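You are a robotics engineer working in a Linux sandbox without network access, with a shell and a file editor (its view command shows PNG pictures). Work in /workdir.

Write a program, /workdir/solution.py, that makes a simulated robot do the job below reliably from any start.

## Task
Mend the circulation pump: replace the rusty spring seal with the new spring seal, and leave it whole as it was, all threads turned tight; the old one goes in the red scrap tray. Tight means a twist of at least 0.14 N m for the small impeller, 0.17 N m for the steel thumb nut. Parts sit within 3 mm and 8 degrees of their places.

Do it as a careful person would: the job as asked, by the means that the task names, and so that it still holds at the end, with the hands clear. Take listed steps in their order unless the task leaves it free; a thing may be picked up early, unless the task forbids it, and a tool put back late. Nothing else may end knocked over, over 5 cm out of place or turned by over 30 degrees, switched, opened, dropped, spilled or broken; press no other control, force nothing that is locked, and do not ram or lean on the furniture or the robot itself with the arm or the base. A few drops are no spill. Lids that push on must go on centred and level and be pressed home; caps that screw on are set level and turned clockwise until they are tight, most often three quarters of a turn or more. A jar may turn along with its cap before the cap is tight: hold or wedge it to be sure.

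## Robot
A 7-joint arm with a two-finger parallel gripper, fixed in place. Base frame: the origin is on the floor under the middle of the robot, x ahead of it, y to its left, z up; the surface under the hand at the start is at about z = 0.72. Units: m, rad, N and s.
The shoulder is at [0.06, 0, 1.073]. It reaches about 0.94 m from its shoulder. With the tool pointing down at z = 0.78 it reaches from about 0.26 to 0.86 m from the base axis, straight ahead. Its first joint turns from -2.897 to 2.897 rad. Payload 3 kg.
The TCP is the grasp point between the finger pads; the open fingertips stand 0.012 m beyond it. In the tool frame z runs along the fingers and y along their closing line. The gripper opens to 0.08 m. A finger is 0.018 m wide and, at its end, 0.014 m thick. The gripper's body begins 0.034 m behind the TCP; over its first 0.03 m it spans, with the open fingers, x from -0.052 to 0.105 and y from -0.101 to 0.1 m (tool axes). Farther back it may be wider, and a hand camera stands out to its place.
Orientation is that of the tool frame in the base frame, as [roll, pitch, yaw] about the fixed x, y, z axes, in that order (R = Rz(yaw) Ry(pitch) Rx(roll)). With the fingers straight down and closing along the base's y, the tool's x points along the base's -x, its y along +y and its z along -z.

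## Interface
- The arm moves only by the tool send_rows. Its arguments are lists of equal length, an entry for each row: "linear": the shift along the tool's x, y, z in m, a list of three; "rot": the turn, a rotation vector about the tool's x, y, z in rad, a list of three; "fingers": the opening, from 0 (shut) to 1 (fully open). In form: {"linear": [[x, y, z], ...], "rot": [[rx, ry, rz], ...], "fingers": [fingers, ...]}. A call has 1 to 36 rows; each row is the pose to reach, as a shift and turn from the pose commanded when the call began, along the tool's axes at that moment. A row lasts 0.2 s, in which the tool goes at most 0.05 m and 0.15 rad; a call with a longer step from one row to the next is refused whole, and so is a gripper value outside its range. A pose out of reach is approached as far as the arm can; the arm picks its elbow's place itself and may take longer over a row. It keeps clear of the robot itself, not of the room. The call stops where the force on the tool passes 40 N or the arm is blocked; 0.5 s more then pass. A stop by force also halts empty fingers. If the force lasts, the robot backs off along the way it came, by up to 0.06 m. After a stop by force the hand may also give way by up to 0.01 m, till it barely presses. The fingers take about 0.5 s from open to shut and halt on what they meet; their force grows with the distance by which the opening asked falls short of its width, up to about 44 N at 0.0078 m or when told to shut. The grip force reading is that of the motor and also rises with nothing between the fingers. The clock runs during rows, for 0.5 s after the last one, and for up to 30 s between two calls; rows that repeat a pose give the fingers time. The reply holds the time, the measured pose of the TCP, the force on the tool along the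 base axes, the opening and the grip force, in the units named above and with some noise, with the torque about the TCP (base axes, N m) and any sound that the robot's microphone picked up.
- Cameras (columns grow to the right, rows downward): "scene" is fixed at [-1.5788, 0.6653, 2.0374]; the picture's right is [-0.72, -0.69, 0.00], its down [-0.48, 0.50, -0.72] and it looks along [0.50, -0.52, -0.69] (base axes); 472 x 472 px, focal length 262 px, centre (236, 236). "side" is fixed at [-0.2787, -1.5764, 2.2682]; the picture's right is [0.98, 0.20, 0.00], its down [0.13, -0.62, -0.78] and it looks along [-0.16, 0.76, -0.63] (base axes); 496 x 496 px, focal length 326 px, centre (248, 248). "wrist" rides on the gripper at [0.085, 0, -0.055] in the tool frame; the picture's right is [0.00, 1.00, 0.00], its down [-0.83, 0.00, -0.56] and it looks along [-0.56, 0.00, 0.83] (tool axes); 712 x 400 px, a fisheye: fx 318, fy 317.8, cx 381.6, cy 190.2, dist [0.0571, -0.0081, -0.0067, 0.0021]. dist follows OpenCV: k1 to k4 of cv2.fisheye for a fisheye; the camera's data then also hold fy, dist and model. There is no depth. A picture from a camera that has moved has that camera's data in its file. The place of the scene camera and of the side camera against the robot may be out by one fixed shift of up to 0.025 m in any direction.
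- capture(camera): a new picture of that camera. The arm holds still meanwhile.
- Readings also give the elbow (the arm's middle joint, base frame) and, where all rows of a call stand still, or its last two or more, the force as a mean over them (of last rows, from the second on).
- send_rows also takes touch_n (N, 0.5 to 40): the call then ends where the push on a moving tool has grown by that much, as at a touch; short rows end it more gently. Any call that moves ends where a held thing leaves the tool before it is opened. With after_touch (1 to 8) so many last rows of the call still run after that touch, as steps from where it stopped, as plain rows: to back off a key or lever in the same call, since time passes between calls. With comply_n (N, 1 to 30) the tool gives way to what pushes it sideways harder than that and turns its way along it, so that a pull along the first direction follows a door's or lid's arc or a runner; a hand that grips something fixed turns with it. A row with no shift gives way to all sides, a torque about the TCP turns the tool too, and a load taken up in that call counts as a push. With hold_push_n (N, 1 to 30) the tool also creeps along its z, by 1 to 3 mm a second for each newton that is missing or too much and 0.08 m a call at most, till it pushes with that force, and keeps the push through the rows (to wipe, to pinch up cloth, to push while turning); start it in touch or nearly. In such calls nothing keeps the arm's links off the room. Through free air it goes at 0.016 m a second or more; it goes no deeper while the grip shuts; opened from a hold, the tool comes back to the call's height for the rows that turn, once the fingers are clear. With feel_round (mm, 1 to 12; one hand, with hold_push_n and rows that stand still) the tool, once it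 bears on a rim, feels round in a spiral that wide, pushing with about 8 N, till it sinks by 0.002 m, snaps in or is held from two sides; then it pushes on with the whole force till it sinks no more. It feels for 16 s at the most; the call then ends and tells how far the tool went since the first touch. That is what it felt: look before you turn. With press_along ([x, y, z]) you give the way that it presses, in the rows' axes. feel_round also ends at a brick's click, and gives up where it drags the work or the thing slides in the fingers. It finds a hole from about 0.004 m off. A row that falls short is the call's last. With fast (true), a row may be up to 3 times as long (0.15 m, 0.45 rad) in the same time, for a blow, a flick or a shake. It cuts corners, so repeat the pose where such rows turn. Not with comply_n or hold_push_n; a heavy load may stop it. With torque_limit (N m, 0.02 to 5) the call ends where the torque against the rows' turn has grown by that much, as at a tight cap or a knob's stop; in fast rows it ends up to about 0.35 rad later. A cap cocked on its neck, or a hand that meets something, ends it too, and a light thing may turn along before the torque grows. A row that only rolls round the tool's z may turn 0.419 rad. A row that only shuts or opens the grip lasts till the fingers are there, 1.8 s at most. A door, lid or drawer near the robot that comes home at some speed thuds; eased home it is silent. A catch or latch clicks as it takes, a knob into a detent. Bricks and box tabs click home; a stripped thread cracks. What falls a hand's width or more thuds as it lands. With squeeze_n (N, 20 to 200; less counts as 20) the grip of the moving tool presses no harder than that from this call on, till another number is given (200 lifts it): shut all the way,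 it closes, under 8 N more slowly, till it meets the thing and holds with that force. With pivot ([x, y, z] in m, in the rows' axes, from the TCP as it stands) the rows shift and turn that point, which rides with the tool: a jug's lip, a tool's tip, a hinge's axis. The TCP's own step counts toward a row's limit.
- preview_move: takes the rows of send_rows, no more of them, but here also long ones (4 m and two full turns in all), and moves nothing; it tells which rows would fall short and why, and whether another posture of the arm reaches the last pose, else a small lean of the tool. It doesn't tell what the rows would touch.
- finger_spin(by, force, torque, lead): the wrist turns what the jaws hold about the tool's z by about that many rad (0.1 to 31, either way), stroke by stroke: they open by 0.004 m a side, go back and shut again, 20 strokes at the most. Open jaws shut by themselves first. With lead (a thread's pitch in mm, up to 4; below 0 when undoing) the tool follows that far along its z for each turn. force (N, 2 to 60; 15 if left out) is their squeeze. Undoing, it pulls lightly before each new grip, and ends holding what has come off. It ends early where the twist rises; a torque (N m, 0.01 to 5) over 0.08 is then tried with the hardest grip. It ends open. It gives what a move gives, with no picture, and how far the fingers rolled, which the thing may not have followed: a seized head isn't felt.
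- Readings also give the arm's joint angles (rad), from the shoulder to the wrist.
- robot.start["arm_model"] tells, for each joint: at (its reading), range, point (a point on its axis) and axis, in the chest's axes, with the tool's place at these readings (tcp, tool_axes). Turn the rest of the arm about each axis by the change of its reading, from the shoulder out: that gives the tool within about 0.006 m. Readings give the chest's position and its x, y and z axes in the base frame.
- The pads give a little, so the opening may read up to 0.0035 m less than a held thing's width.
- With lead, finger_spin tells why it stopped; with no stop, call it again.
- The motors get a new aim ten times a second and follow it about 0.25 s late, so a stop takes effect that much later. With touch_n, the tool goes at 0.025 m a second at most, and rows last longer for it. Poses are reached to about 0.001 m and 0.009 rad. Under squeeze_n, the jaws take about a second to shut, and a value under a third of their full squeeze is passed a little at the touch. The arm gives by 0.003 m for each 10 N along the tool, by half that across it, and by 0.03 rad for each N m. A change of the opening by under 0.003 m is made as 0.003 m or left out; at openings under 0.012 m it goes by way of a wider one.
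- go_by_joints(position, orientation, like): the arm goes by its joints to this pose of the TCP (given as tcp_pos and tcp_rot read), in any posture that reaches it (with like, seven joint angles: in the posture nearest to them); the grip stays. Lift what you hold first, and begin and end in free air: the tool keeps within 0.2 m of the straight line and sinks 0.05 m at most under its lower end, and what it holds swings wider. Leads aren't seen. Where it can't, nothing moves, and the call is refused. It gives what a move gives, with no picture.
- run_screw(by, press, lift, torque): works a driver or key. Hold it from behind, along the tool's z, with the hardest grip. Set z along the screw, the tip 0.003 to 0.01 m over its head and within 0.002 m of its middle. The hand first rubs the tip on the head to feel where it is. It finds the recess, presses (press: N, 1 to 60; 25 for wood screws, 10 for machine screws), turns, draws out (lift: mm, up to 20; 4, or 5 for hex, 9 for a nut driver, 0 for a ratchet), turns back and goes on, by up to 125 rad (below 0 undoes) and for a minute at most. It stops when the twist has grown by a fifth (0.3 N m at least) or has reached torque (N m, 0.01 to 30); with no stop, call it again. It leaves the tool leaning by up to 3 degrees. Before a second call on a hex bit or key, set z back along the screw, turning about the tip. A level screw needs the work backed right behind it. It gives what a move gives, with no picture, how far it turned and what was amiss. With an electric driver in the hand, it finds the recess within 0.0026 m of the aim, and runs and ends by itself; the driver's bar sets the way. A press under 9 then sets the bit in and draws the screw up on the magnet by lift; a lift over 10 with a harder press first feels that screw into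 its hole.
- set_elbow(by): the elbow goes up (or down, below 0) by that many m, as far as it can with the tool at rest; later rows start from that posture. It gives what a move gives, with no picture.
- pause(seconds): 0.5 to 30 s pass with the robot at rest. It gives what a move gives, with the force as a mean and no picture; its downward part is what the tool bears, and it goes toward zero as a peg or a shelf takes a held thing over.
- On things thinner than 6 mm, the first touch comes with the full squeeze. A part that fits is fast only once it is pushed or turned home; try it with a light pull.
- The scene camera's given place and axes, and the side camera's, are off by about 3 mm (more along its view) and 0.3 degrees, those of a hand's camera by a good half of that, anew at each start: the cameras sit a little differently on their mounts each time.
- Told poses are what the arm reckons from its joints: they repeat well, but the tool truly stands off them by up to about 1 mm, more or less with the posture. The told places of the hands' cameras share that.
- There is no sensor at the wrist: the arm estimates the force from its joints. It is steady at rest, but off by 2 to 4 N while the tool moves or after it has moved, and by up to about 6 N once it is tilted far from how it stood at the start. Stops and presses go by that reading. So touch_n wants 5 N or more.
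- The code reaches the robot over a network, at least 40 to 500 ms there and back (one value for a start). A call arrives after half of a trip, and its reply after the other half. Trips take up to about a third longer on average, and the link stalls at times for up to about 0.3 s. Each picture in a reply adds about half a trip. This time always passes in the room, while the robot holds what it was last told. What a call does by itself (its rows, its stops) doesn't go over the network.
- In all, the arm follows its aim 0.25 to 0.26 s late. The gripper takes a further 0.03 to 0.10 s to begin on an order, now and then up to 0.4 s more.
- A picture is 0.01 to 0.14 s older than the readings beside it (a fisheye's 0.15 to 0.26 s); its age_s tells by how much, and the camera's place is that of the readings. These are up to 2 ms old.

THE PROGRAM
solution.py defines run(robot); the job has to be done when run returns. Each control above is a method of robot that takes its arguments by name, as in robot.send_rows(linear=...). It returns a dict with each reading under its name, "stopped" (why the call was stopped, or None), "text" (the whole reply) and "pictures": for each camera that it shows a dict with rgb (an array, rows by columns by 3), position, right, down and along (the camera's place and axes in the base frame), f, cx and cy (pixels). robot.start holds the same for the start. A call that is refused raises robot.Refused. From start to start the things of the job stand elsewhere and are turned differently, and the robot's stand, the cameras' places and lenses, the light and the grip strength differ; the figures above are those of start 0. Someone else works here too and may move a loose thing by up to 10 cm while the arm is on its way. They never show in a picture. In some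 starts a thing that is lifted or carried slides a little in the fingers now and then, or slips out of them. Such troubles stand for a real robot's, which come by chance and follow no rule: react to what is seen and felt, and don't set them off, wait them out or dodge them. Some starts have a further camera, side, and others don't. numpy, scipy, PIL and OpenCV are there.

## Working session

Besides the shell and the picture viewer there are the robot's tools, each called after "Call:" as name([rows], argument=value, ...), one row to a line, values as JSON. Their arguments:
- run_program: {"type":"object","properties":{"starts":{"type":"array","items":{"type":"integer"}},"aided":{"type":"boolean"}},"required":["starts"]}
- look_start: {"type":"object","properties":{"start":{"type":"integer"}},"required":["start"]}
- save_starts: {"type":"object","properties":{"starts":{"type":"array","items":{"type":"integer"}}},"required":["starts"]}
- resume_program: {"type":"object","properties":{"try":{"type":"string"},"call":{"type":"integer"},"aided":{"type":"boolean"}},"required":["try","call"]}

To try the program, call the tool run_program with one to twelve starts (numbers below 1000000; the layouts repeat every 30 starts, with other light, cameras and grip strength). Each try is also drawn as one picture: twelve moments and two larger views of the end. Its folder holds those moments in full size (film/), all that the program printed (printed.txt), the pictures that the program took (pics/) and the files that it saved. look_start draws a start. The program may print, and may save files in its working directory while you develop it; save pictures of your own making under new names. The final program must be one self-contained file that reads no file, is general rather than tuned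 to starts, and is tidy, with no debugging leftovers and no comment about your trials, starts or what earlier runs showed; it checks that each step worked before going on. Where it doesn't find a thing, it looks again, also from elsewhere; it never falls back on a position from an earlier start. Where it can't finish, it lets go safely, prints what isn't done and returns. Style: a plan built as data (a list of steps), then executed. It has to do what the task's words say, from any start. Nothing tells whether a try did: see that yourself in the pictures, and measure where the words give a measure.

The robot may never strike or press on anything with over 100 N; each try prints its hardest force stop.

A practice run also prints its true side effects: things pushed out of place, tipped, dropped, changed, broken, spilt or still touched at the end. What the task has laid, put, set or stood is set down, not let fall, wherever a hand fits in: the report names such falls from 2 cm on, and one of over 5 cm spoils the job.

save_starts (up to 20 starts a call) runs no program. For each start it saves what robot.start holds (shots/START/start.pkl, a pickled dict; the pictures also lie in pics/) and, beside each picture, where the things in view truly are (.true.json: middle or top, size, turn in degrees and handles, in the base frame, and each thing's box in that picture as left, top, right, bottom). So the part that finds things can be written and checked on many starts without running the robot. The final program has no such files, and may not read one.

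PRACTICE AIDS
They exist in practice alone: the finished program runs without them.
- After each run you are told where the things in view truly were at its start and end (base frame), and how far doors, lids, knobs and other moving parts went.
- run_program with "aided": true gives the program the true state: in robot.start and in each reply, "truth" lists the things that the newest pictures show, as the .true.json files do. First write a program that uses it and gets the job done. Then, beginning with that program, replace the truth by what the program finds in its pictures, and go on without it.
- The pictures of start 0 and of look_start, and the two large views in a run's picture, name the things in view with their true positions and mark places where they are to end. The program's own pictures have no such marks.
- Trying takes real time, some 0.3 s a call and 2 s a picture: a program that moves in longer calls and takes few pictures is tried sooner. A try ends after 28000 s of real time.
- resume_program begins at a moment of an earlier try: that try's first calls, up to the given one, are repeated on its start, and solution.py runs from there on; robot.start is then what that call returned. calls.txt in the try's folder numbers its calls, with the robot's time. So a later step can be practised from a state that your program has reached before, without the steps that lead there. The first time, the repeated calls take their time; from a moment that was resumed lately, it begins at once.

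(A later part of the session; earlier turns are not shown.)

```bash
cd /workdir && cat src/e_mechanic.py | head -420
```

```text
# ---------------------------------------------------------------- the work

@dataclass
class Hold:
    """How a part sits in the hand."""
    part: Part
    offset: np.ndarray       # its origin in the tool frame
    turn: float              # its yaw less the hand's
    tilt: float              # the hand's tilt at which it is upright
    lies: bool = False       # it will lie on its side when it is let go
    seen: np.ndarray = None  # its origin as the wrist camera makes it out


NUTS = ("left nut", "right nut", "rear nut")
KINDS = {**dict.fromkeys(NUTS, NUT), "housing": HOUSING, "wear ring": RING, "impeller": IMPELLER,
         "rusty seal": OLD_SEAL, "new seal": NEW_SEAL}


class Mechanic:
    """The skills that the plan is made of."""
    HOVER, WIGGLE = 0.06, 0.2
    TILTS = np.radians([0, -7, -14, -21, -30, -40, -52, 7, 14, 28])
    MARGINS = {0.0: 99, 0.003: 0.5, 0.006: 0.15, 0.012: 0.08}  # room round the hand, and the cost of lacking it
    LOOKOUTS = ((-0.02, 0.16, 0), (-0.02, -0.12, 0), (-0.02, 0.36, 0), (0.02, 0.1, -1), (0.02, -0.08, 1),
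                (-0.08, 0.0, 0))

    def __init__(self, robot):
        self.robot, self.arm = robot, Arm(robot)
        self.mount, self.parts = np.zeros(6), {}
        self.view = self.bench = self.hold = None
        self.shunned = []  # the hand's yaws and tilts that have led to trouble in this step

    # ------------------------------------------------------------ looking

    def look(self):
        picture = self.robot.capture(camera="wrist")["pictures"]["wrist"]
        carried = [(self.hold.part.kind.shape, self.held_pose())] if self.hold else []
        self.view = View(picture, self.arm.tcp, self.arm.axes, self.arm.width, self.mount, carried)
        return self.view

    def look_from(self, tcp, yaw, tilt=-0.3):
        """Looks from a place, or from as near to it as the arm reaches with ease."""
        while self.arm.stretch(tcp, tool_axes(yaw, tilt)) > 0.95:
            tcp = tcp - 0.01 * heading(self.arm.bearing(tcp))
        if self.bench:
            self.travel(tcp, yaw, tilt)
        else:
            self.arm.move(tcp, yaw, tilt)
        return self.look()

    def look_about(self, near=None):
        """Yields views of the table, first those of a likely place."""
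        pump, (right, left) = self.bench.pump, self.bench.span
        likely = [] if near is None else [(*local(pump, near[:3])[:2], 0)]
        for u, v, side in [*likely, *self.LOOKOUTS]:
            place = [np.clip(u, -0.1, 0.03), np.clip(v, right + 0.08, left - 0.13), 0.22]
            yield self.look_from(placed(pump, place), pump[3] + side * 1.3)

    def search(self, part, near=None):
        """Looks all over the table for a part that is not where it was expected."""
        part.fallen, best, pose = True, 0.0, None
        for view in self.look_about(near):
            part.pose = None
            self.bench.review(view)
            if score := self.bench.find(view, part, view.tcp, 0.26, least=best):
                best, pose = score, part.pose
            part.pose = pose
            if best > Bench.SURE and not tipped(pose):
                return
        if pose is None:
            raise Setback("a part is not to be seen on the table")

    def search_tray(self):
        if not any(self.bench.find_tray(view) for view in self.look_about(self.bench.tray)):
            raise Setback("the red tray is not to be seen")

    def find_pump(self):
        """Gives the pump's rough pose and a view of it from above."""
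        arm, ahead = self.arm, self.arm.bearing(self.arm.tcp)
        for swing in (None, 0.0, 0.6, 1.2, 0.4, -0.4, -1.2):
            if swing is None:
                view = self.look()
            else:
                view = self.look_from(arm.shoulder + 0.45 * heading(ahead + swing) + 0.03 * UP, ahead + swing, 0.0)
            pump, score = spot_pump(view, TABLE_GUESS)
            if score > 0.15:
                bearing = arm.bearing(pump)
                view = self.look_from(placed(np.array([*pump[:3], bearing]), [-0.07, -0.05, 0.35]), bearing)
                pump, score = spot_pump(view, TABLE_GUESS)
                if score > 0.3:
                    return pump, view
        raise Setback("the pump is not to be seen")

    # ------------------------------------------------------------ getting about

    def bulk(self, opening):
        """Points on the hand and under what it holds, in the tool frame."""
        hold, points = self.hold, [hand_points(opening)]
        for drum in hold.part.kind.shape if hold else ():
            rim = circle(drum.radius) + [drum.x, drum.y, max(drum.bottom, 0.004)]
            points.append(hold.offset + placed(np.array([0, 0, 0, hold.turn]), rim) @ tool_axes(0, hold.tilt))
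        return np.concatenate(points)

    def travel(self, tcp, yaw, tilt=0.0, opening=None):
        """Takes the hand up, across and down, high enough to clear everything on the way."""
        arm, bench = self.arm, self.bench
        heights = bench.heights([0.012])
        if apart(tcp, arm.aim) > 0.03:  # a loose part may have been moved into the way
            heights = np.maximum(heights, bench.level + HOUSING.height + 0.008)
        path = arm.path(tcp, yaw, tilt, 0.01)
        points = self.bulk(max(arm.opening, opening or 0))
        room = bench.clearance(heights, path[:, :3], tool_axes(path[:, 3], path[:, 4]), points)
        floor = (path[:, 2:3] - room).max() + 0.002
        if floor > arm.aim[2] + 0.001:
            arm.rise(floor)
        arm.move([*tcp[:2], max(tcp[2], floor)], yaw, tilt, opening, step=0.025 if self.hold else 0.047)
        if floor > tcp[2] + 0.001:
            arm.move(tcp, step=0.035)

    def turning_tilts(self, part, yaws, tilts):
        """The tilts to which the hand goes on from these, to turn a tipped part towards upright.

        A part that lies askew to the hand cannot be turned, only carried to a better place.
        """
        least, most, along = self.TILTS.min(), self.TILTS.max(), np.cos(yaws - part.pose[3])
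        forward = along > 0 if lying(part.pose) and part.kind.one_way else tilts < (least + most) / 2
        return np.where(lying(part.pose) & (abs(along) < 0.97), tilts, np.where(forward, most, least))

    def grips(self, part, yaws, tilts):
        """For yaws and tilts of the hand, the TCP from a part's foot and what speaks against holding it so."""
        arm, kind = self.arm, part.kind
        reach = -tool_axes(yaws, tilts) @ self.hold.offset if self.hold else kind.grip_height(tilts)[:, None] * UP
        costs = 0.3 * (tilts != 0) + 0.2 * abs(tilts)
        for yaw, tilt in self.shunned:
            costs += np.exp(-(wrap(yaws - yaw) / 0.3) ** 2 - ((tilts - tilt) / 0.1) ** 2)
        if not self.hold and tipped(part.pose):
            turns = self.turning_tilts(part, yaws, tilts) - tilts
            costs += 2 * np.minimum(np.pi / 2 - abs(turns), 1) ** 2
            costs -= 0.4 * (yaws == arm.yaw) * (abs(tilts - arm.tilt) < 0.01) * (apart(part.pose, arm.tcp) < 0.03)
            if lying(part.pose):
                costs += abs(np.sin(2 * (yaws - part.pose[3])))
                reach += np.sign(turns)[:, None] * kind.height / 2 * heading(yaws)
        if not self.hold and kind.keyed:
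            costs += 99 * (abs(arm.turn_to(part.home, yaws + part.home[3] - part.pose[3])[1]) > arm.WRIST_LIMIT)
        return reach, costs

    def crowding(self, heights, tcps, axes, points):
        """What it costs that poses of the hand come close to things."""
        return (self.bench.clearance(heights, tcps, axes, points) < 0) @ list(self.MARGINS.values())

    def upright_cost(self, heights, kind, foot, yaws):
        """What it costs an upright hand, at best, to fetch a part from a foot."""
        tcps = np.tile(foot + kind.grip * UP, (len(yaws), 1))
        crowding = self.crowding(heights, tcps, tool_axes(yaws), hand_points(kind.opening))
        return min((self.arm.effort(tcps, yaws, 0 * yaws) + crowding).min(), 1)

    def choose_hand(self, part, feet, costs, tilts, points=None):
        """The best foot for a part, and the hand's place, yaw and tilt to hold it there."""
        arm, bench = self.arm, self.bench
        count = 24 if len(feet) > 2 else 60
        yaws, tilts = (grid.ravel() for grid in np.meshgrid(arm.yaw + np.arange(count) * 2 * np.pi / count, tilts))
        axes, points = tool_axes(yaws, tilts), self.bulk(part.kind.opening) if points is None else points
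        heights = bench.heights(self.MARGINS, part)
        reach, awkward = self.grips(part, yaws, tilts)
        best, choice = 90, None
        for index in np.argsort(costs)[:300]:
            if costs[index] + awkward.min() > best:
                break
            foot, tcps = feet[index], feet[index] + reach
            total = costs[index] + awkward + arm.effort(tcps, yaws, tilts)
            if self.hold and self.hold.lies:  # there is room to right it where its top points away from the pump
                total += 1 - heading(yaws + self.hold.turn) @ (foot - bench.pump[:3]) / apart(foot, bench.pump)
            if tilts.any():
                forearm = arm.shoulder + arm.wrist_centre(tcps, axes), axes_of([*foot, arm.bearing(foot)])
                total += 3 * (tilts != 0) * (bench.clearance(heights, *forearm, arm.UNDER_FOREARM)[:, 0] < 0)
            hopeful = total < best
            total[hopeful] += self.crowding(heights, tcps[hopeful], axes[hopeful], points)
            if self.hold and self.hold.tilt and total.min() < best:
                total += self.upright_cost(heights, part.kind, foot, yaws)
            pick = np.argmin(total)
            if total[pick] < best:
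                best, choice = total[pick], (foot, tcps[pick], yaws[pick], tilts[pick])
        if choice is None:
            raise Cramped("there is no room for the hand")
        return choice

    def hovers_over(self, tcp, yaw, tilt):
        arm = self.arm
        return apart(tcp, arm.tcp) < 0.015 and abs(wrap(yaw - arm.yaw)) < 0.05 and abs(tilt - arm.tilt) < 0.05

    # ------------------------------------------------------------ holding

    def grip(self, part):
        """Shuts the fingers on a part. Tells whether they have it."""
        arm, kind, pose = self.arm, part.kind, part.pose
        least, most = (kind.height, np.hypot(kind.width, kind.height)) if tipped(pose) else (kind.width, kind.width)
        arm.set_fingers(least - 0.008)
        if not least - 0.0038 < arm.width < most + 0.001:
            arm.set_fingers(kind.opening)
            return False
        hold = Hold(part, (pose[:3] - arm.tcp) @ arm.axes * [1, 0, 1], pose[3] - arm.yaw, arm.tilt)
        if tipped(pose):
            hold.tilt = float(self.turning_tilts(part, arm.yaw, arm.tilt))
            hold.offset = -kind.grip_height(hold.tilt) * UP @ tool_axes(0, hold.tilt)
            hold.lies = pose[4] - abs(hold.tilt - arm.tilt) > 0.7
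            if not lying(pose):
                hold.turn = np.pi * (hold.tilt < arm.tilt)
        self.hold, arm.load, part.pose = hold, least, None
        return True

    def held_pose(self, offset=None):
        offset = self.hold.offset if offset is None else offset
        return np.array([*(self.arm.tcp + self.arm.axes @ offset), self.arm.yaw + self.hold.turn])

    def let_go(self):
        part = self.hold.part
        part.pose, self.hold, self.arm.load = self.held_pose(), None, None
        self.arm.set_fingers(part.kind.opening)

    def note_hold(self):
        """Takes down how a part that was just gripped looks in the hand. Tells whether it sits well."""
        pose, match = self.bench.align(self.look(), self.hold.part.kind, self.held_pose(), 0.005)
        if match < 0.35 or apart(pose, self.held_pose()) > 0.003:
            return False
        self.hold.seen, self.hold.turn = (pose[:3] - self.arm.tcp) @ self.arm.axes, pose[3] - self.arm.yaw
        return True

    def recheck_hold(self):
        """Measures how far the part has slid or turned in the fingers. Tells whether it still sits well."""
        hold, kind = self.hold, self.hold.part.kind
        before = self.held_pose(hold.seen)
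        pose, match = fit(self.look(), kind.shape, before, 0.007, "zw" if kind.keyed else "z", 0.15)
        if match < 0.35:
            return False
        slide = (pose - before)[:3] @ self.arm.axes
        hold.offset, hold.seen, hold.turn = hold.offset + slide, hold.seen + slide, hold.turn + (pose - before)[3]
        return hold.offset[2] < kind.grip + 0.004

    def note_slip(self):
        """Gives up the hold of a part that has fallen, and finds it again."""
        part, where = self.hold.part, self.held_pose()
        self.hold, self.arm.load, part.fitted = None, None, False
        self.arm.move(self.arm.aim + 0.02 * UP, opening=part.kind.opening)
        if apart(where, part.home) < 0.02 and self.feel_top(part) > -0.001:
            part.fitted = True
        else:
            self.search(part, where)

    # ------------------------------------------------------------ loose parts

    def pick_up(self, part):
        """Grips a loose part, with the hand tilted or a little high where there is no other way."""
        arm, bench, kind = self.arm, self.bench, part.kind
        fresh = False
        for _ in range(12):
            if part.pose is None:
                self.search(part)
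            foot = bench.foot(part)
            _, tcp, yaw, tilt = self.choose_hand(part, [foot, foot + 0.003 * UP], [0.0, 1.0], self.TILTS)
            if fresh and self.hovers_over(tcp, yaw, tilt):
                arm.move(tcp + self.HOVER * UP, opening=kind.opening)
                arm.lower(tcp[2], slow=0.008)
                was_tipped = tipped(part.pose)
                if arm.tcp[2] < tcp[2] + 0.0025 and self.grip(part):
                    if was_tipped or self.note_hold():
                        part.fallen = was_tipped
                        self.draw_in()
                        return
                    self.let_go()
                self.shunned.append((yaw, tilt))
                arm.rise(tcp[2] + self.HOVER)
            else:
                self.travel(tcp + self.HOVER * UP, yaw, tilt, kind.opening)
            fresh = part in bench.review(self.look())
            if not fresh:
                self.shunned.append((yaw, tilt))
                self.search(part, foot)
        raise Setback("a loose part cannot be gripped")

    def plan_drag(self, part):
        """The shut hand's place and yaw on top of a part, and a clear way to where it can be gripped."""
        bench, kind = self.bench, part.kind
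        foot, top = bench.foot(part), kind.width if lying(part.pose) else kind.height
        part.pose = np.array([*foot, 0.0])
        points = hand_points(0.0)
        body = points[points[:, 2] < -0.03]
        points = np.vstack([points, *(body @ axes_of([0, 0, 0, turn]) for turn in (-self.WIGGLE, self.WIGGLE))])
        aside = np.vstack([0 * UP, circle(0.005, 8), circle(0.009, 12)])
        feet = foot + aside + (top + FINGERTIP - kind.grip) * UP
        _, tcp, yaw, _ = self.choose_hand(part, feet, 60 * apart(aside, [0, 0]), [0.0], points)
        steps = np.arange(1, 13)[:, None, None] * circle(0.006)
        heights = bench.heights([0.0, kind.footprint - 0.005], part)
        room = bench.clearance(heights, tcp + steps.reshape(-1, 3), tool_axes(yaw), points)[:, 0]
        clear = (room > 0).reshape(steps.shape[:2]) & (bench.lookup(heights, foot + steps)[..., 1] < foot[2] + 0.001)
        goals = foot + steps[np.logical_and.accumulate(clear & bench.in_tray(foot + steps))]
        goal = self.choose_hand(part, goals + 0.003 * UP, 10 * apart(goals, bench.tray), self.TILTS)[0]
        return tcp, yaw, (goal - foot) * [1, 1, 0]

    def drag_out(self, part):
        """Walks a part out of a corner of the tray under the shut fingertips, which twist so that it slides."""
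        arm = self.arm
        tcp, yaw, way = self.plan_drag(part)
        self.travel(tcp + self.HOVER * UP, yaw, 0.0, 0.0)
        if arm.lower(tcp[2] - 0.005):
            start = arm.tcp - 0.001 * UP
            for count, shift in enumerate(np.linspace(0 * way, way, int(np.linalg.norm(way) / 0.001))):
                if arm.move(start + shift, yaw + self.WIGGLE * (-1) ** count, touch_n=10):
                    break
        arm.rise(tcp[2] + self.HOVER)
        self.search(part, tcp + way)

    def draw_in(self):
        """Takes a part that was gripped near the table's edge further in, before it is lifted high."""
        arm, bench = self.arm, self.bench
        goals = arm.aim + 0.008 * UP + np.concatenate([circle(0.02), circle(0.04)])
        clear = bench.clearance(bench.heights([0.006]), goals, arm.axes, self.bulk(arm.width))[:, 0] > 0
        gaps = bench.lookup(bench.rim_gap, goals) * clear
        if bench.lookup(bench.rim_gap, arm.aim) < min(0.05, gaps.max()):
            arm.rise(goals[0, 2])
            arm.move(goals[np.argmax(gaps)], step=0.005, touch_n=8)

    def set_down(self, spots):
        """Stands the held part on the best of the places that spots() gives, and looks where it is."""
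        arm, bench, part = self.arm, self.bench, self.hold.part
        under = None
        for _ in range(8):
            feet, costs = spots()
            if under is not None:
                costs = costs - 0.03 * (apart(feet, under) < 0.006)
            foot, tcp, yaw, tilt = self.choose_hand(part, feet, costs, [self.hold.tilt])
            if under is not None and self.hovers_over(tcp, yaw, tilt):
                arm.move(tcp + self.HOVER * UP)
                arm.lower(tcp[2] - 0.005)
                if arm.tcp[2] < tcp[2] + 0.0075:
                    self.let_go()
                    part.pose[2] = foot[2]
                    arm.rise(tcp[2] + self.HOVER)
                    if part not in bench.review(self.look()):
                        self.search(part, foot)
                    return
                self.shunned.append((yaw, tilt))
                arm.rise(tcp[2] + self.HOVER)
            else:
                self.travel(tcp + self.HOVER * UP, yaw, tilt)
            bench.review(self.look())
            under = foot
        raise Setback("there is no place to set a part down")

    def put_aside(self):
        part = self.hold.part
        self.set_down(lambda: self.bench.free_spots(part, self.arm.shoulder))

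    def tray_spots(self):
        """Places in the tray, which is looked for if it is not under the hand as expected."""
        if apart(self.view.tcp, self.bench.tray) < 0.04 and not self.bench.find_tray(self.view):
            self.search_tray()
        return self.bench.tray_spots()

    def pick_out(self, part):
        """Picks up a loose part. If it is hemmed in, its neighbours are moved, or else it is dragged out."""
        moved = [part]
        for _ in range(5):
            with suppress(Cramped):
                return self.pick_up(part)
            near = [other for other in self.bench.loose() if other not in moved
                    and apart(other.pose, part.pose) < (0.19 if other.kind is HOUSING else 0.06)]
            if near:
                moved.append(min(near, key=lambda other: apart(other.pose, part.pose)))
                with suppress(Cramped):
                    self.pick_up(moved[-1])
                self.empty_hand()
                continue
            self.search(part, part.pose)
            if not self.bench.in_tray(self.bench.foot(part)):
                break
            self.drag_out(part)
        return self.pick_up(part)

    def take(self, part):
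        """Gets a part into the hand, from wherever it is."""
        if self.hold and self.hold.part is not part:
            self.put_aside()
        if part.fitted:
            self.take_off(part)
        elif not self.hold:
            self.pick_out(part)

    def take_straight(self, part):
        """Gets a part upright into an upright hand, by way of the table if it lies badly."""
        for _ in range(8):
            self.take(part)
            if self.hold.tilt == 0 and not part.fallen:
                return
            self.put_aside()
        raise Setback("a part cannot be stood upright")

    # ------------------------------------------------------------ at the pump

    def reach_round(self, part, way=0):
        """Puts the open fingers round a fitted part, with the wrist wound up for a turn that way."""
        arm, kind = self.arm, part.kind
        tcp = part.pose[:3] + kind.grip * UP
        yaw = arm.yaw_for(tcp, -way * arm.SWING) if way else part.home[3]
        self.travel(tcp + 0.022 * UP, yaw, 0.0, kind.opening)
        arm.settle(tcp + 0.022 * UP)
        if arm.lower(tcp[2], slow=0.0) and arm.tcp[2] > tcp[2] + 0.002:
            raise Setback("something is in the way of the fingers")

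    def feel_top(self, part):
        """Presses the fingertips on a part's place. Gives how far its top stands over where it belongs."""
        arm, kind = self.arm, part.kind
        tcp = part.home[:3] + (kind.height + FINGERTIP) * UP
        above = tcp + (kind.rest + 0.016) * UP
        self.travel(above, arm.yaw if kind.turns else part.home[3], 0.0, kind.feeler)
        arm.settle(above)
        arm.lower(tcp[2] - 0.004 - 0.0004 * kind.push, kind.push, slow=kind.rest + 0.014)
        height = arm.tcp[2] - tcp[2]
        part.pose = part.home + [0, 0, max(height, 0), 0]
        arm.rise(above[2])
        return height
```

View /workdir/runs/059_start210/film.png

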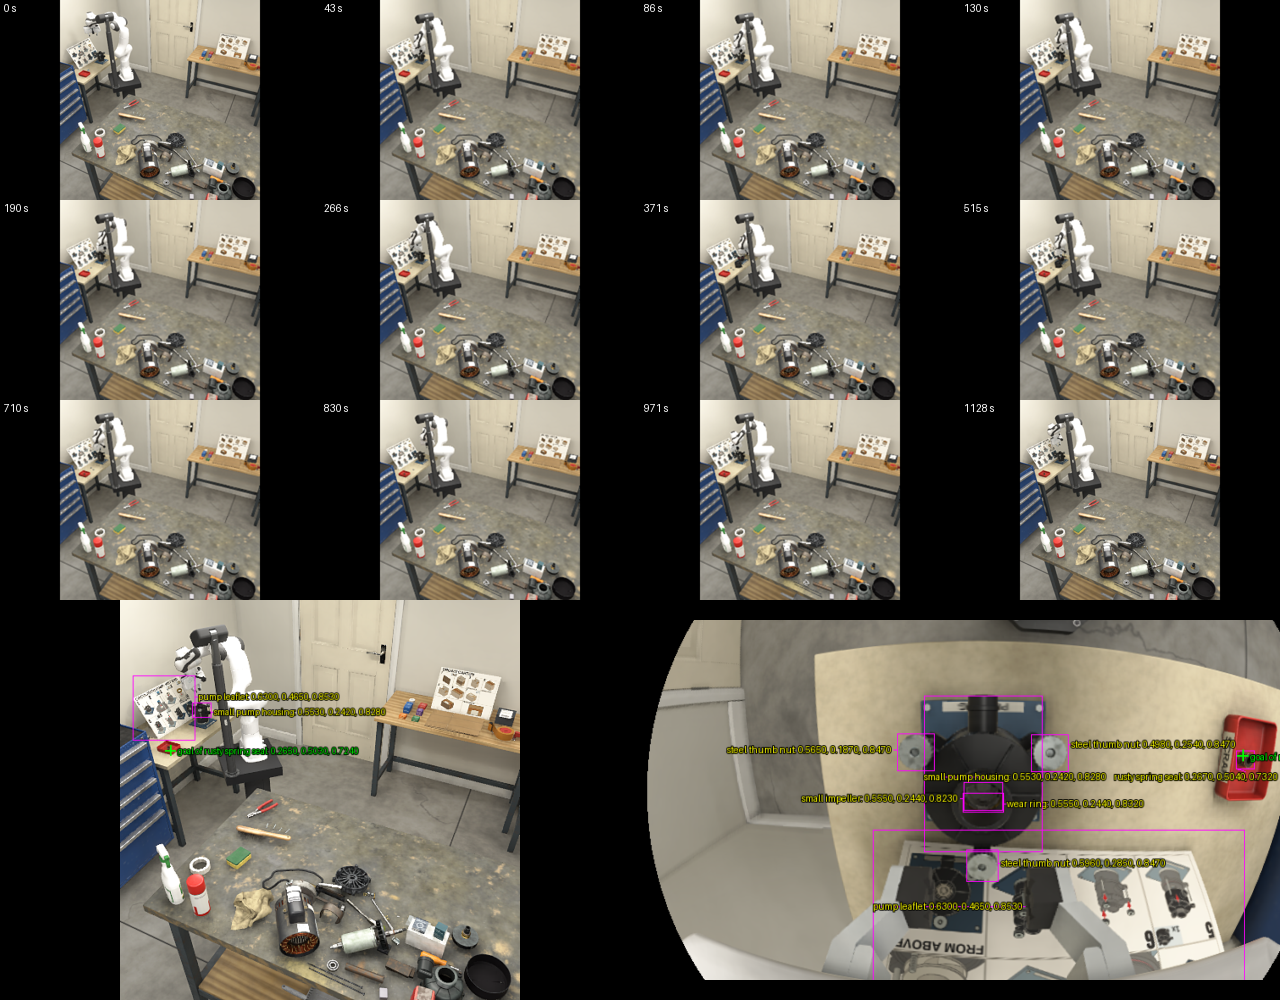

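```bash
cd /workdir && ls runs/059_start210 && cat runs/059_start210/printed.txt && grep -n -i -B12 -A14 "passed its limit" runs/059_start210/calls.txt | cut -c1-260 | head -80; sed -n 420,700p src/e_mechanic.py
```

```text
calls.txt
film
film.png
pics
printed.txt
solution.py
put on housing: stopped in row 1: the force on the tool passed its limit at 40 N (the readings are from after the stop); the commanded pose is now the measured one
The pump is mended, and the rusty seal is in the scrap tray.
        return height

    def unscrew(self, part):
        """Turns a part until a light pull lifts it off its thread."""
        arm, kind = self.arm, part.kind
        rise = kind.rest * arm.SWING / (np.pi * kind.turns)
        top = part.home[2] + kind.rest
        self.reach_round(part, -1)
        for _ in range(int(2 * kind.rest / rise) + 3):
            left = top - part.pose[2]
            arm.stroke(-1, np.clip(left, 0, rise), kind.width - 0.008)
            part.pose, z = part.pose + [0, 0, np.clip(left, 0, rise), 0], arm.aim[2]
            if left < 1.3 * rise:
                if not self.grip(part):
                    raise Setback("the fingers have lost a threaded part")
                if not arm.rise(z + 0.007, step=0.0012, touch_n=7):
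                    return
                arm.rise(z)
                self.let_go()
                part.pose[:2] = part.home[:2]
            arm.wind_up(-1, kind.opening)
        raise Setback("a thread does not come undone")

    def offer(self, part):
        """Lowers the held part onto its stud, shaft or seat until it rests there."""
        arm, kind, hold = self.arm, part.kind, self.hold
        above = part.home[:3] + (kind.entry + 0.012) * UP

        def hand():
            yaw = arm.yaw_for(above, -arm.SWING) if kind.turns else part.home[3] - kind.keyed * hold.turn
            return above - tool_axes(yaw) @ hold.offset, yaw

        def height():
            return self.held_pose()[2] - part.home[2] - kind.rest

        self.travel(*hand())
        if not self.recheck_hold():
            return False
        arm.settle(*hand())
        arm.lower(arm.aim[2] - height() - 0.005, 7.0, slow=0.022)
        if height() > 0.002:
            self.recheck_hold()
        if height() > 0.002:
            arm.send([(0, 0, 0, 0, 0, 0, arm.opening)] * 3, hold_push_n=8, feel_round=4)
            arm.lower(arm.aim[2] - height() - 0.005, 7.0)
        return height() < 0.002

    def mount_part(self, part):
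        """Fetches a loose part and brings it onto its place, still held."""
        for _ in range(4):
            self.take_straight(part)
            if self.hold.seen is not None and self.offer(part):
                return
            self.put_aside()
        raise Setback("a part does not go onto its place")

    # ------------------------------------------------------------ steps of the plan

    def survey(self):
        """Measures the pump, the camera's mounting and the table, and finds the tray and the new seal."""
        arm, self.bench = self.arm, None
        pump, first = self.find_pump()
        views = [self.look_from(placed(pump, [-0.08, 0.16, 0.38]), pump[3]), first]
        views += [self.look_from(placed(pump, [0, 0, 0.21]), pump[3] + turn, 0.0) for turn in (1.57, 0, -1.57)]
        pump, self.mount, misses = calibrate(views, pump)
        if (misses < 2.5).sum() < 8:
            raise Setback("the pump's nuts are not seen clearly")
        top = NUT.seat + NUT.height + FINGERTIP
        arm.move(placed(pump, [*STUDS[0], top + 0.03]), opening=0.0)
        if not arm.lower(pump[2] + top - 0.012):
            raise Setback("no nut is felt where it is seen")
        pump[2] = arm.tcp[2] - top
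        arm.move(arm.aim + 0.04 * UP, opening=NUT.opening)
        pump, self.mount, _ = calibrate(views, pump)

        bench = self.bench = Bench(pump, views)
        places = dict(zip(NUTS, STUDS))
        for name, kind in KINDS.items():
            home = np.array([*placed(pump, [*places.get(name, (0, 0)), kind.seat]), pump[3]])
            self.parts[name] = Part(kind, home) if kind is NEW_SEAL else Part(kind, home, home.copy())
        bench.parts, seal, housing = list(self.parts.values()), self.parts["new seal"], self.parts["housing"]
        seal.fitted = False
        if not any(bench.find_tray(view) for view in views[:2]):
            self.search_tray()
        if not any(bench.find(view, seal, view.tcp, 0.3) for view in views):
            self.search(seal)
        feet, costs = bench.free_spots(housing, arm.shoulder)
        housing.spot = feet[np.argmin(costs)] if len(feet) else None

    def take_off(self, part):
        """Unscrews or lifts a part off the pump."""
        arm, kind = self.arm, part.kind
        if not part.fitted:
            return
        if kind.turns:
            self.unscrew(part)
        else:
            self.reach_round(part)
            if not self.grip(part):
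                raise Setback("a part is not where it belongs")
        z = arm.aim[2]
        if arm.rise(part.home[2] + kind.grip + kind.entry + 0.008, step=0.004, touch_n=30):
            arm.rise(z, step=0.004)
            self.let_go()
            raise Setback("a part does not come off")
        part.fitted = False

    def park(self, part):
        """Stands a part on the table, out of the way, unless it has fallen there."""
        bench = self.bench
        if part.fitted or part.pose is None or part.pose[2] > bench.level + 0.02 or bench.in_tray(part.pose[:3]):
            self.take(part)
            self.put_aside()

    def scrap(self, part):
        """Stands a part in the red tray, unless it is seen there. If it fell in, it is lifted and set down."""
        bench = self.bench
        for _ in range(4):
            inside = False
            if not self.hold and not part.fitted:
                self.search_tray()
                if not bench.find(self.view, part, bench.tray, 0.2):
                    self.search(part, part.pose)
                inside = bench.in_tray(part.pose[:3], -0.005)
            if inside and not part.fallen:
                return
            try:
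                self.take_straight(part)
            except Cramped:
                if inside and not self.hold:
                    return
                raise
            self.set_down(self.tray_spots)
        raise Setback("the part is not in the tray")

    def put_on(self, part):
        """Puts a part in its place, and presses or screws it home."""
        arm, kind = self.arm, part.kind
        if not part.fitted:
            self.mount_part(part)
            if kind.turns:
                arm.rise(arm.aim[2] - 0.0007)
                arm.stroke(1, -0.0007, arm.opening)
            else:
                arm.lower(part.home[2] + self.hold.offset[2] - 0.003 - 0.0004 * kind.push, kind.push, slow=0.03)
            self.let_go()
            part.fitted, part.pose = True, np.array([*part.home[:2], part.pose[2], part.home[3]])
        elif kind.turns:
            self.reach_round(part, 1)
        if kind.turns:
            self.run_down(part)
        if abs(self.feel_top(part)) > 0.0018:
            self.take_off(part)
            raise Setback("a part does not go home")

    def run_down(self, part):
        """Spins a part down its thread with a light grip, which slips once it is home."""
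        arm, kind = self.arm, part.kind
        drop = kind.rest * arm.SWING / (np.pi * kind.turns)
        arm.move(part.pose[:3] + (kind.grip + kind.headroom) * UP)
        arm.wind_up(1, kind.opening)
        for left in range(int(np.ceil(kind.rest / drop)), 0, -1):
            step = np.clip(part.pose[2] - part.home[2], 0, drop)
            arm.stroke(1, -step, kind.width - 0.005, arm.ROLL_PER_ROW if left > 2 else arm.SLIDING_ROLL)
            part.pose = part.pose - [0, 0, step, 0]
            arm.wind_up(1, kind.opening)

    def resists(self, part):
        """Tells whether a threaded part holds against more than the twist that counts as tight."""
        arm = self.arm
        arm.set_fingers(part.kind.opening)
        arm.roll(0.1)
        arm.set_fingers(0.0)
        return arm.roll(0.3, 0.03, torque_limit=part.kind.twist + 0.03)

    def tighten(self, part):
        """Turns a part with the hardest grip, which slips on it once it is tight, and tries it twice."""
        arm = self.arm
        self.reach_round(part, 1)
        for _ in range(5):
            arm.set_fingers(0.0)
            arm.roll(3.0, 0.12)
            tight = self.resists(part) and self.resists(part)
            arm.wind_up(1, part.kind.opening)
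            if tight:
                return
        raise Setback("a thread does not come tight")

    def withdraw(self):
        """Lifts the hand clear, and checks that the pump is whole."""
        pump = self.bench.pump
        view = self.look_from(placed(pump, [0, 0, 0.25]), pump[3])
        if any(fit(view, NUT.shape, self.parts[nut].home, 0.002)[1] < 0.25 for nut in NUTS):
            raise Setback("the pump does not look whole")

    def empty_hand(self):
        if self.hold:
            self.put_aside()

    def stand_clear(self):
        """Lifts the hand clear. A part that is still in it is first stood on whatever is below."""
        if self.hold:
            self.arm.lower(self.bench.level)
            self.let_go()
        self.arm.rise(max(self.arm.aim[2], TABLE_GUESS + 0.25))

    # ------------------------------------------------------------ carrying out

    def recover(self, setback):
        """Sees to a part that has slipped, or that the hand still holds on the pump."""
        if self.hold and isinstance(setback, Slipped):
            self.note_slip()
        elif self.hold and self.hold.part.fitted:
            self.arm.lower(self.hold.part.home[2] + self.hold.part.kind.grip)
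            self.let_go()

    def perform(self, step):
        """Does a step, again after a setback. Tells whether it has worked out."""
        setback, self.shunned = None, []
        for _ in range(6):
            try:
                self.recover(setback)
                step.skill(self, *([self.parts[step.part]] if step.part else []))
                return True
            except Exception as error:  # whatever it is, the arm must not be left as it stands
                setback = error
                self.shunned.append((self.arm.yaw, self.arm.tilt))
                print(f"{step}: {setback}")
        return False
```

```bash
cd /workdir && head -5 runs/059_start210/calls.txt | cut -c1-300; grep -n -i "stop\|40 N\|limit" runs/059_start210/calls.txt | cut -c1-220 | head -80; cat src/d_arm.py; cat src/f_plan.py
```

```text
1 0.1 s capture
2 2.7 s send_rows
3 2.8 s capture
4 5.2 s send_rows
5 5.3 s capture
# ---------------------------------------------------------------- the arm

class Arm:
    """Moves the hand, and keeps track of the pose that the robot was last told.

    A row is a shift and a turn in the tool's axes, and an opening. The wrist angle is that of
    the last joint from the middle of its range, with the hand upright; it grows clockwise.
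    """
    UPPER_ARM, FOREARM = 0.327, 0.393
    SWING, WRIST_LIMIT, STEEP = 2.45, 2.68, 0.33
    UNDER_FOREARM = np.array([(x, y, -0.095) for x in np.arange(-0.18, 0.06, 0.02) for y in np.arange(-3, 4) * 0.02])
    ROLL_PER_ROW, SLIDING_ROLL = 0.41, 0.16

    def __init__(self, robot):
        model = robot.start["arm_model"]
        self.robot, self.wrist_middle, self.wrist_bias = robot, np.mean(model["range"][-1]), None
        self.shoulder = np.add(robot.start["chest position"], model["point"][1])
        self.read(robot.start)
        self.aim_at_reading()
        self.opening, self.tilt = self.width, np.arctan2(-self.axes[2, 0], -self.axes[2, 2])
        self.load = None

    def read(self, reply):
        self.tcp = np.array(reply["tcp_pos"], float)
        self.axes = Rotation.from_euler("xyz", reply["tcp_rot"]).as_matrix()
        self.width = reply["width"]
        plain = self.bearing(self.tcp) - np.arctan2(-self.axes[0, 1], self.axes[1, 1])
        if self.axes[2, 2] < -0.995 or self.wrist_bias is None:
            self.wrist_bias = reply["joint angles"][-1] - self.wrist_middle - plain
        self.wrist = wrap(plain + self.wrist_bias)

    def aim_at_reading(self):
        self.aim, self.aim_axes = self.tcp, self.axes
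        self.yaw = np.arctan2(-self.axes[0, 1], self.axes[1, 1])

    def bearing(self, points):
        offset = np.asarray(points)[..., :2] - self.shoulder[:2]
        return np.arctan2(offset[..., 1], offset[..., 0])

    def turn_to(self, tcps, yaws):
        """The turn that brings the hand to a yaw at a place, and the wrist angle there."""
        unturned = self.wrist + wrap(self.bearing(tcps) - self.bearing(self.tcp))
        wrist = wrap(unturned + self.yaw - yaws)
        return unturned - wrist, wrist

    def yaw_for(self, tcp, wrist):
        """The yaw that the hand has at a place with this wrist angle."""
        return self.yaw + self.turn_to(tcp, self.yaw)[1] - wrist

    def wrist_centre(self, tcps, axes):
        """Where the forearm ends, from the shoulder, for poses of the tool."""
        along = axes[..., 2]
        back = tcps - 0.207 * along - self.shoulder
        outward = back - (back * along).sum(-1, keepdims=True) * along
        return back - 0.088 * outward / np.linalg.norm(outward, axis=-1, keepdims=True)

    def stretch(self, tcps, axes):
        """The share of its length that the arm needs for poses of the tool."""
        return np.linalg.norm(self.wrist_centre(tcps, axes), axis=-1) / (self.UPPER_ARM + self.FOREARM)

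    def effort(self, tcps, yaws, tilts):
        """What poses of the hand cost the arm: more near the ends of its joints, and 99 past them."""
        upper, fore, axes, steep = self.UPPER_ARM, self.FOREARM, tool_axes(yaws, tilts), abs(tilts) > self.STEEP
        turns, wrists = self.turn_to(tcps, yaws)
        centres = self.wrist_centre(tcps, axes)
        length = np.linalg.norm(centres, axis=-1)
        sag = np.arccos(np.minimum((length ** 2 + fore ** 2 - upper ** 2) / (2 * length * fore), 1))
        lean = np.arctan2((axes[..., 2] * heading(self.bearing(tcps))).sum(-1), -axes[..., 2, 2])
        bend = lean + sag - np.arccos(-centres[..., 2] / length)  # how far the hand is bent back from the forearm
        costs = 0.01 * abs(turns) + 0.1 * (abs(wrists) > self.SWING) + 1.0 * (bend > 0.33)
        costs += 0.5 * (abs(wrists) + abs(tilts) > 2.6) * (tilts != 0) + 0.3 * (bend > -0.3) * steep
        stretch = np.maximum(length / (upper + fore), steep * self.stretch(tcps + 0.15 * UP, tool_axes(yaws)))
        return np.where((abs(wrists) < self.WRIST_LIMIT) & (stretch < 0.989), costs, 99)

    def send(self, rows, **options):
        """Runs one call. Tells whether it ended at the touch or the torque that was asked for."""
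        rows = np.array(rows, float)
        reply = self.robot.send_rows(linear=rows[:, :3].tolist(), rot=rows[:, 3:6].tolist(),
                                     fingers=np.clip(rows[:, 6] / FULL_OPENING, 0, 1).tolist(), **options)
        self.read(reply)
        self.opening, stop = rows[-1, 6], reply["stopped"] or ""
        shift = self.aim_axes @ rows[-1, :3]
        if "row's line" in stop and np.linalg.norm(rows[-1, 3:6]) < 0.1:
            self.aim = self.aim + shift * (shift @ (self.tcp - self.aim)) / (shift @ shift + 1e-12)
        elif stop or "hold_push_n" in options:
            self.aim_at_reading()
        else:
            self.aim = self.aim + shift
            self.aim_axes = self.aim_axes @ Rotation.from_rotvec(rows[-1, 3:6]).as_matrix()
            self.yaw = np.arctan2(-self.aim_axes[0, 1], self.aim_axes[1, 1])
        if self.load and ("left the tool" in stop or self.width < self.load - 0.004):
            raise Slipped("the part has left the fingers")
        if np.linalg.norm(self.tcp - self.aim) > 0.012 or "out of reach" in reply["text"]:
            self.aim_at_reading()
            raise Setback("the arm has fallen short")
        if stop and "asked" not in stop and "hold_push_n" not in options:
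            raise Setback(stop)
        return bool(stop)

    def path(self, tcp, yaw, tilt, step):
        """Poses [x, y, z, yaw, tilt] along a straight line from the present aim on.

        A steeply tilted hand is set upright while it turns, so that the wrist does not wind up.
        """
        start = np.array([*self.aim, self.yaw, self.tilt])
        goal = np.array([*tcp, self.yaw + (0 if yaw is None else self.turn_to(tcp, yaw)[0]),
                         self.tilt if tilt is None else tilt])
        detour = abs(goal[3] - start[3]) > 0.3 and max(abs(start[4]), abs(goal[4])) > self.STEEP
        poses = [start]
        for corner in [start * [1, 1, 1, 1, 0], goal * [1, 1, 1, 1, 0], goal] if detour else [goal]:
            way = corner - poses[-1]
            count = max(np.linalg.norm(way[:3]) / step, np.linalg.norm(way[3:]) / 0.125, 1)
            poses += list(np.linspace(poses[-1], corner, int(np.ceil(count)) + 1)[1:])
        return np.array(poses)

    def move(self, tcp, yaw=None, tilt=None, opening=None, step=0.047, **options):
        """Goes along a straight line and comes to rest. Tells whether a touch ended the move."""
        path = self.path(tcp, yaw, tilt, step)
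        path = np.vstack([path[1:], path[-1]])
        for poses in np.array_split(path, int(np.ceil(len(path) / 24))):
            turns = Rotation.from_matrix(self.aim_axes.T @ tool_axes(poses[:, 3], poses[:, 4])).as_rotvec()
            openings = np.full(len(poses), self.opening if opening is None else opening)
            try:
                if self.send(np.c_[(poses[:, :3] - self.aim) @ self.aim_axes, turns, openings], **options):
                    return True
            except Setback:
                self.tilt = np.arctan2(-self.axes[2, 0], -self.axes[2, 2])
                raise
            self.tilt = poses[-1, 4]
        if not options:
            self.ease_aim_to_reading()
        return False

    def ease_aim_to_reading(self):
        """Keeps the reckoned aim from drifting away from the robot's own."""
        off = Rotation.from_matrix(self.aim_axes.T @ self.axes).as_rotvec()
        self.aim = self.aim + 0.3 * (self.tcp - self.aim)
        self.aim_axes = self.aim_axes @ Rotation.from_rotvec(0.3 * off).as_matrix()

    def settle(self, tcp, yaw=None):
        """Goes to a place in free air and trims away what it misses by."""
        self.move(tcp, yaw, 0.0)
        for _ in range(2):
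            if apart(tcp, self.tcp) > 0.0005:
                self.move(self.aim + 0.7 * (tcp - self.tcp))

    def rise(self, z, **options):
        return self.move([*self.aim[:2], z], **options)

    def lower(self, z, force=6.0, slow=0.018):
        """Goes down by feel, the last stretch slowly. Tells whether a touch ended the move."""
        return any(self.move([*self.aim[:2], goal], step=step, touch_n=force)
                   for goal, step in ((z + slow, 0.005), (z, 0.0015)) if self.aim[2] > goal + 0.001)

    def set_fingers(self, opening, **options):
        self.send([(0, 0, 0, 0, 0, 0, opening)], **options)

    def roll_angles(self, angle, per_row):
        count = int(np.ceil(abs(angle) / per_row + 1e-6))
        return np.arange(1, count + 1) * angle / count

    def roll(self, angle, per_row=ROLL_PER_ROW, **options):
        """Turns the hand clockwise on the spot. Tells whether the torque ended the turn."""
        return self.send([(0, 0, 0, 0, 0, a, self.opening) for a in self.roll_angles(angle, per_row)], **options)

    def stroke(self, way, rise, shut, per_row=ROLL_PER_ROW):
        """Grips, turns to the end of the wrist's swing and follows the thread."""
        angles = self.roll_angles(way * self.SWING - self.wrist, per_row)
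        self.send([*((0, 0, 0, 0, 0, angle, shut) for angle in (0, *angles)), (0, 0, -rise, 0, 0, angles[-1], shut)])

    def wind_up(self, way, wide):
        """Opens the fingers and turns back to where a stroke that way begins."""
        angles = self.roll_angles(-way * self.SWING - self.wrist, self.ROLL_PER_ROW)
        self.send([(0, 0, 0, 0, 0, angle, wide) for angle in (0, *angles)])
# ---------------------------------------------------------------- the plan

class Step(NamedTuple):
    skill: object
    part: str = ""

    def __str__(self):
        return f"{self.skill.__name__.replace('_', ' ')} {self.part}".strip()


PLAN = [
    Step(Mechanic.survey),
    *(Step(skill, part) for part in (*NUTS, "housing", "wear ring", "impeller")
      for skill in (Mechanic.take_off, Mechanic.park)),
    Step(Mechanic.take_off, "rusty seal"),
    Step(Mechanic.scrap, "rusty seal"),
    Step(Mechanic.put_on, "new seal"),
    Step(Mechanic.put_on, "impeller"),
    Step(Mechanic.tighten, "impeller"),
    Step(Mechanic.put_on, "wear ring"),
    Step(Mechanic.put_on, "housing"),
    *(Step(Mechanic.put_on, nut) for nut in NUTS),
    *(Step(Mechanic.tighten, nut) for nut in NUTS),
    Step(Mechanic.scrap, "rusty seal"),
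    Step(Mechanic.withdraw),
]
RETREAT = [Step(Mechanic.empty_hand), Step(Mechanic.stand_clear)]


def run(robot):
    mechanic = Mechanic(robot)
    for index, step in enumerate(PLAN):
        if not mechanic.perform(step):
            for way_out in RETREAT:
                mechanic.perform(way_out)
            print("Not done:", "; ".join(map(str, PLAN[index:])))
            return
    print("The pump is mended, and the rusty seal is in the scrap tray.")
```

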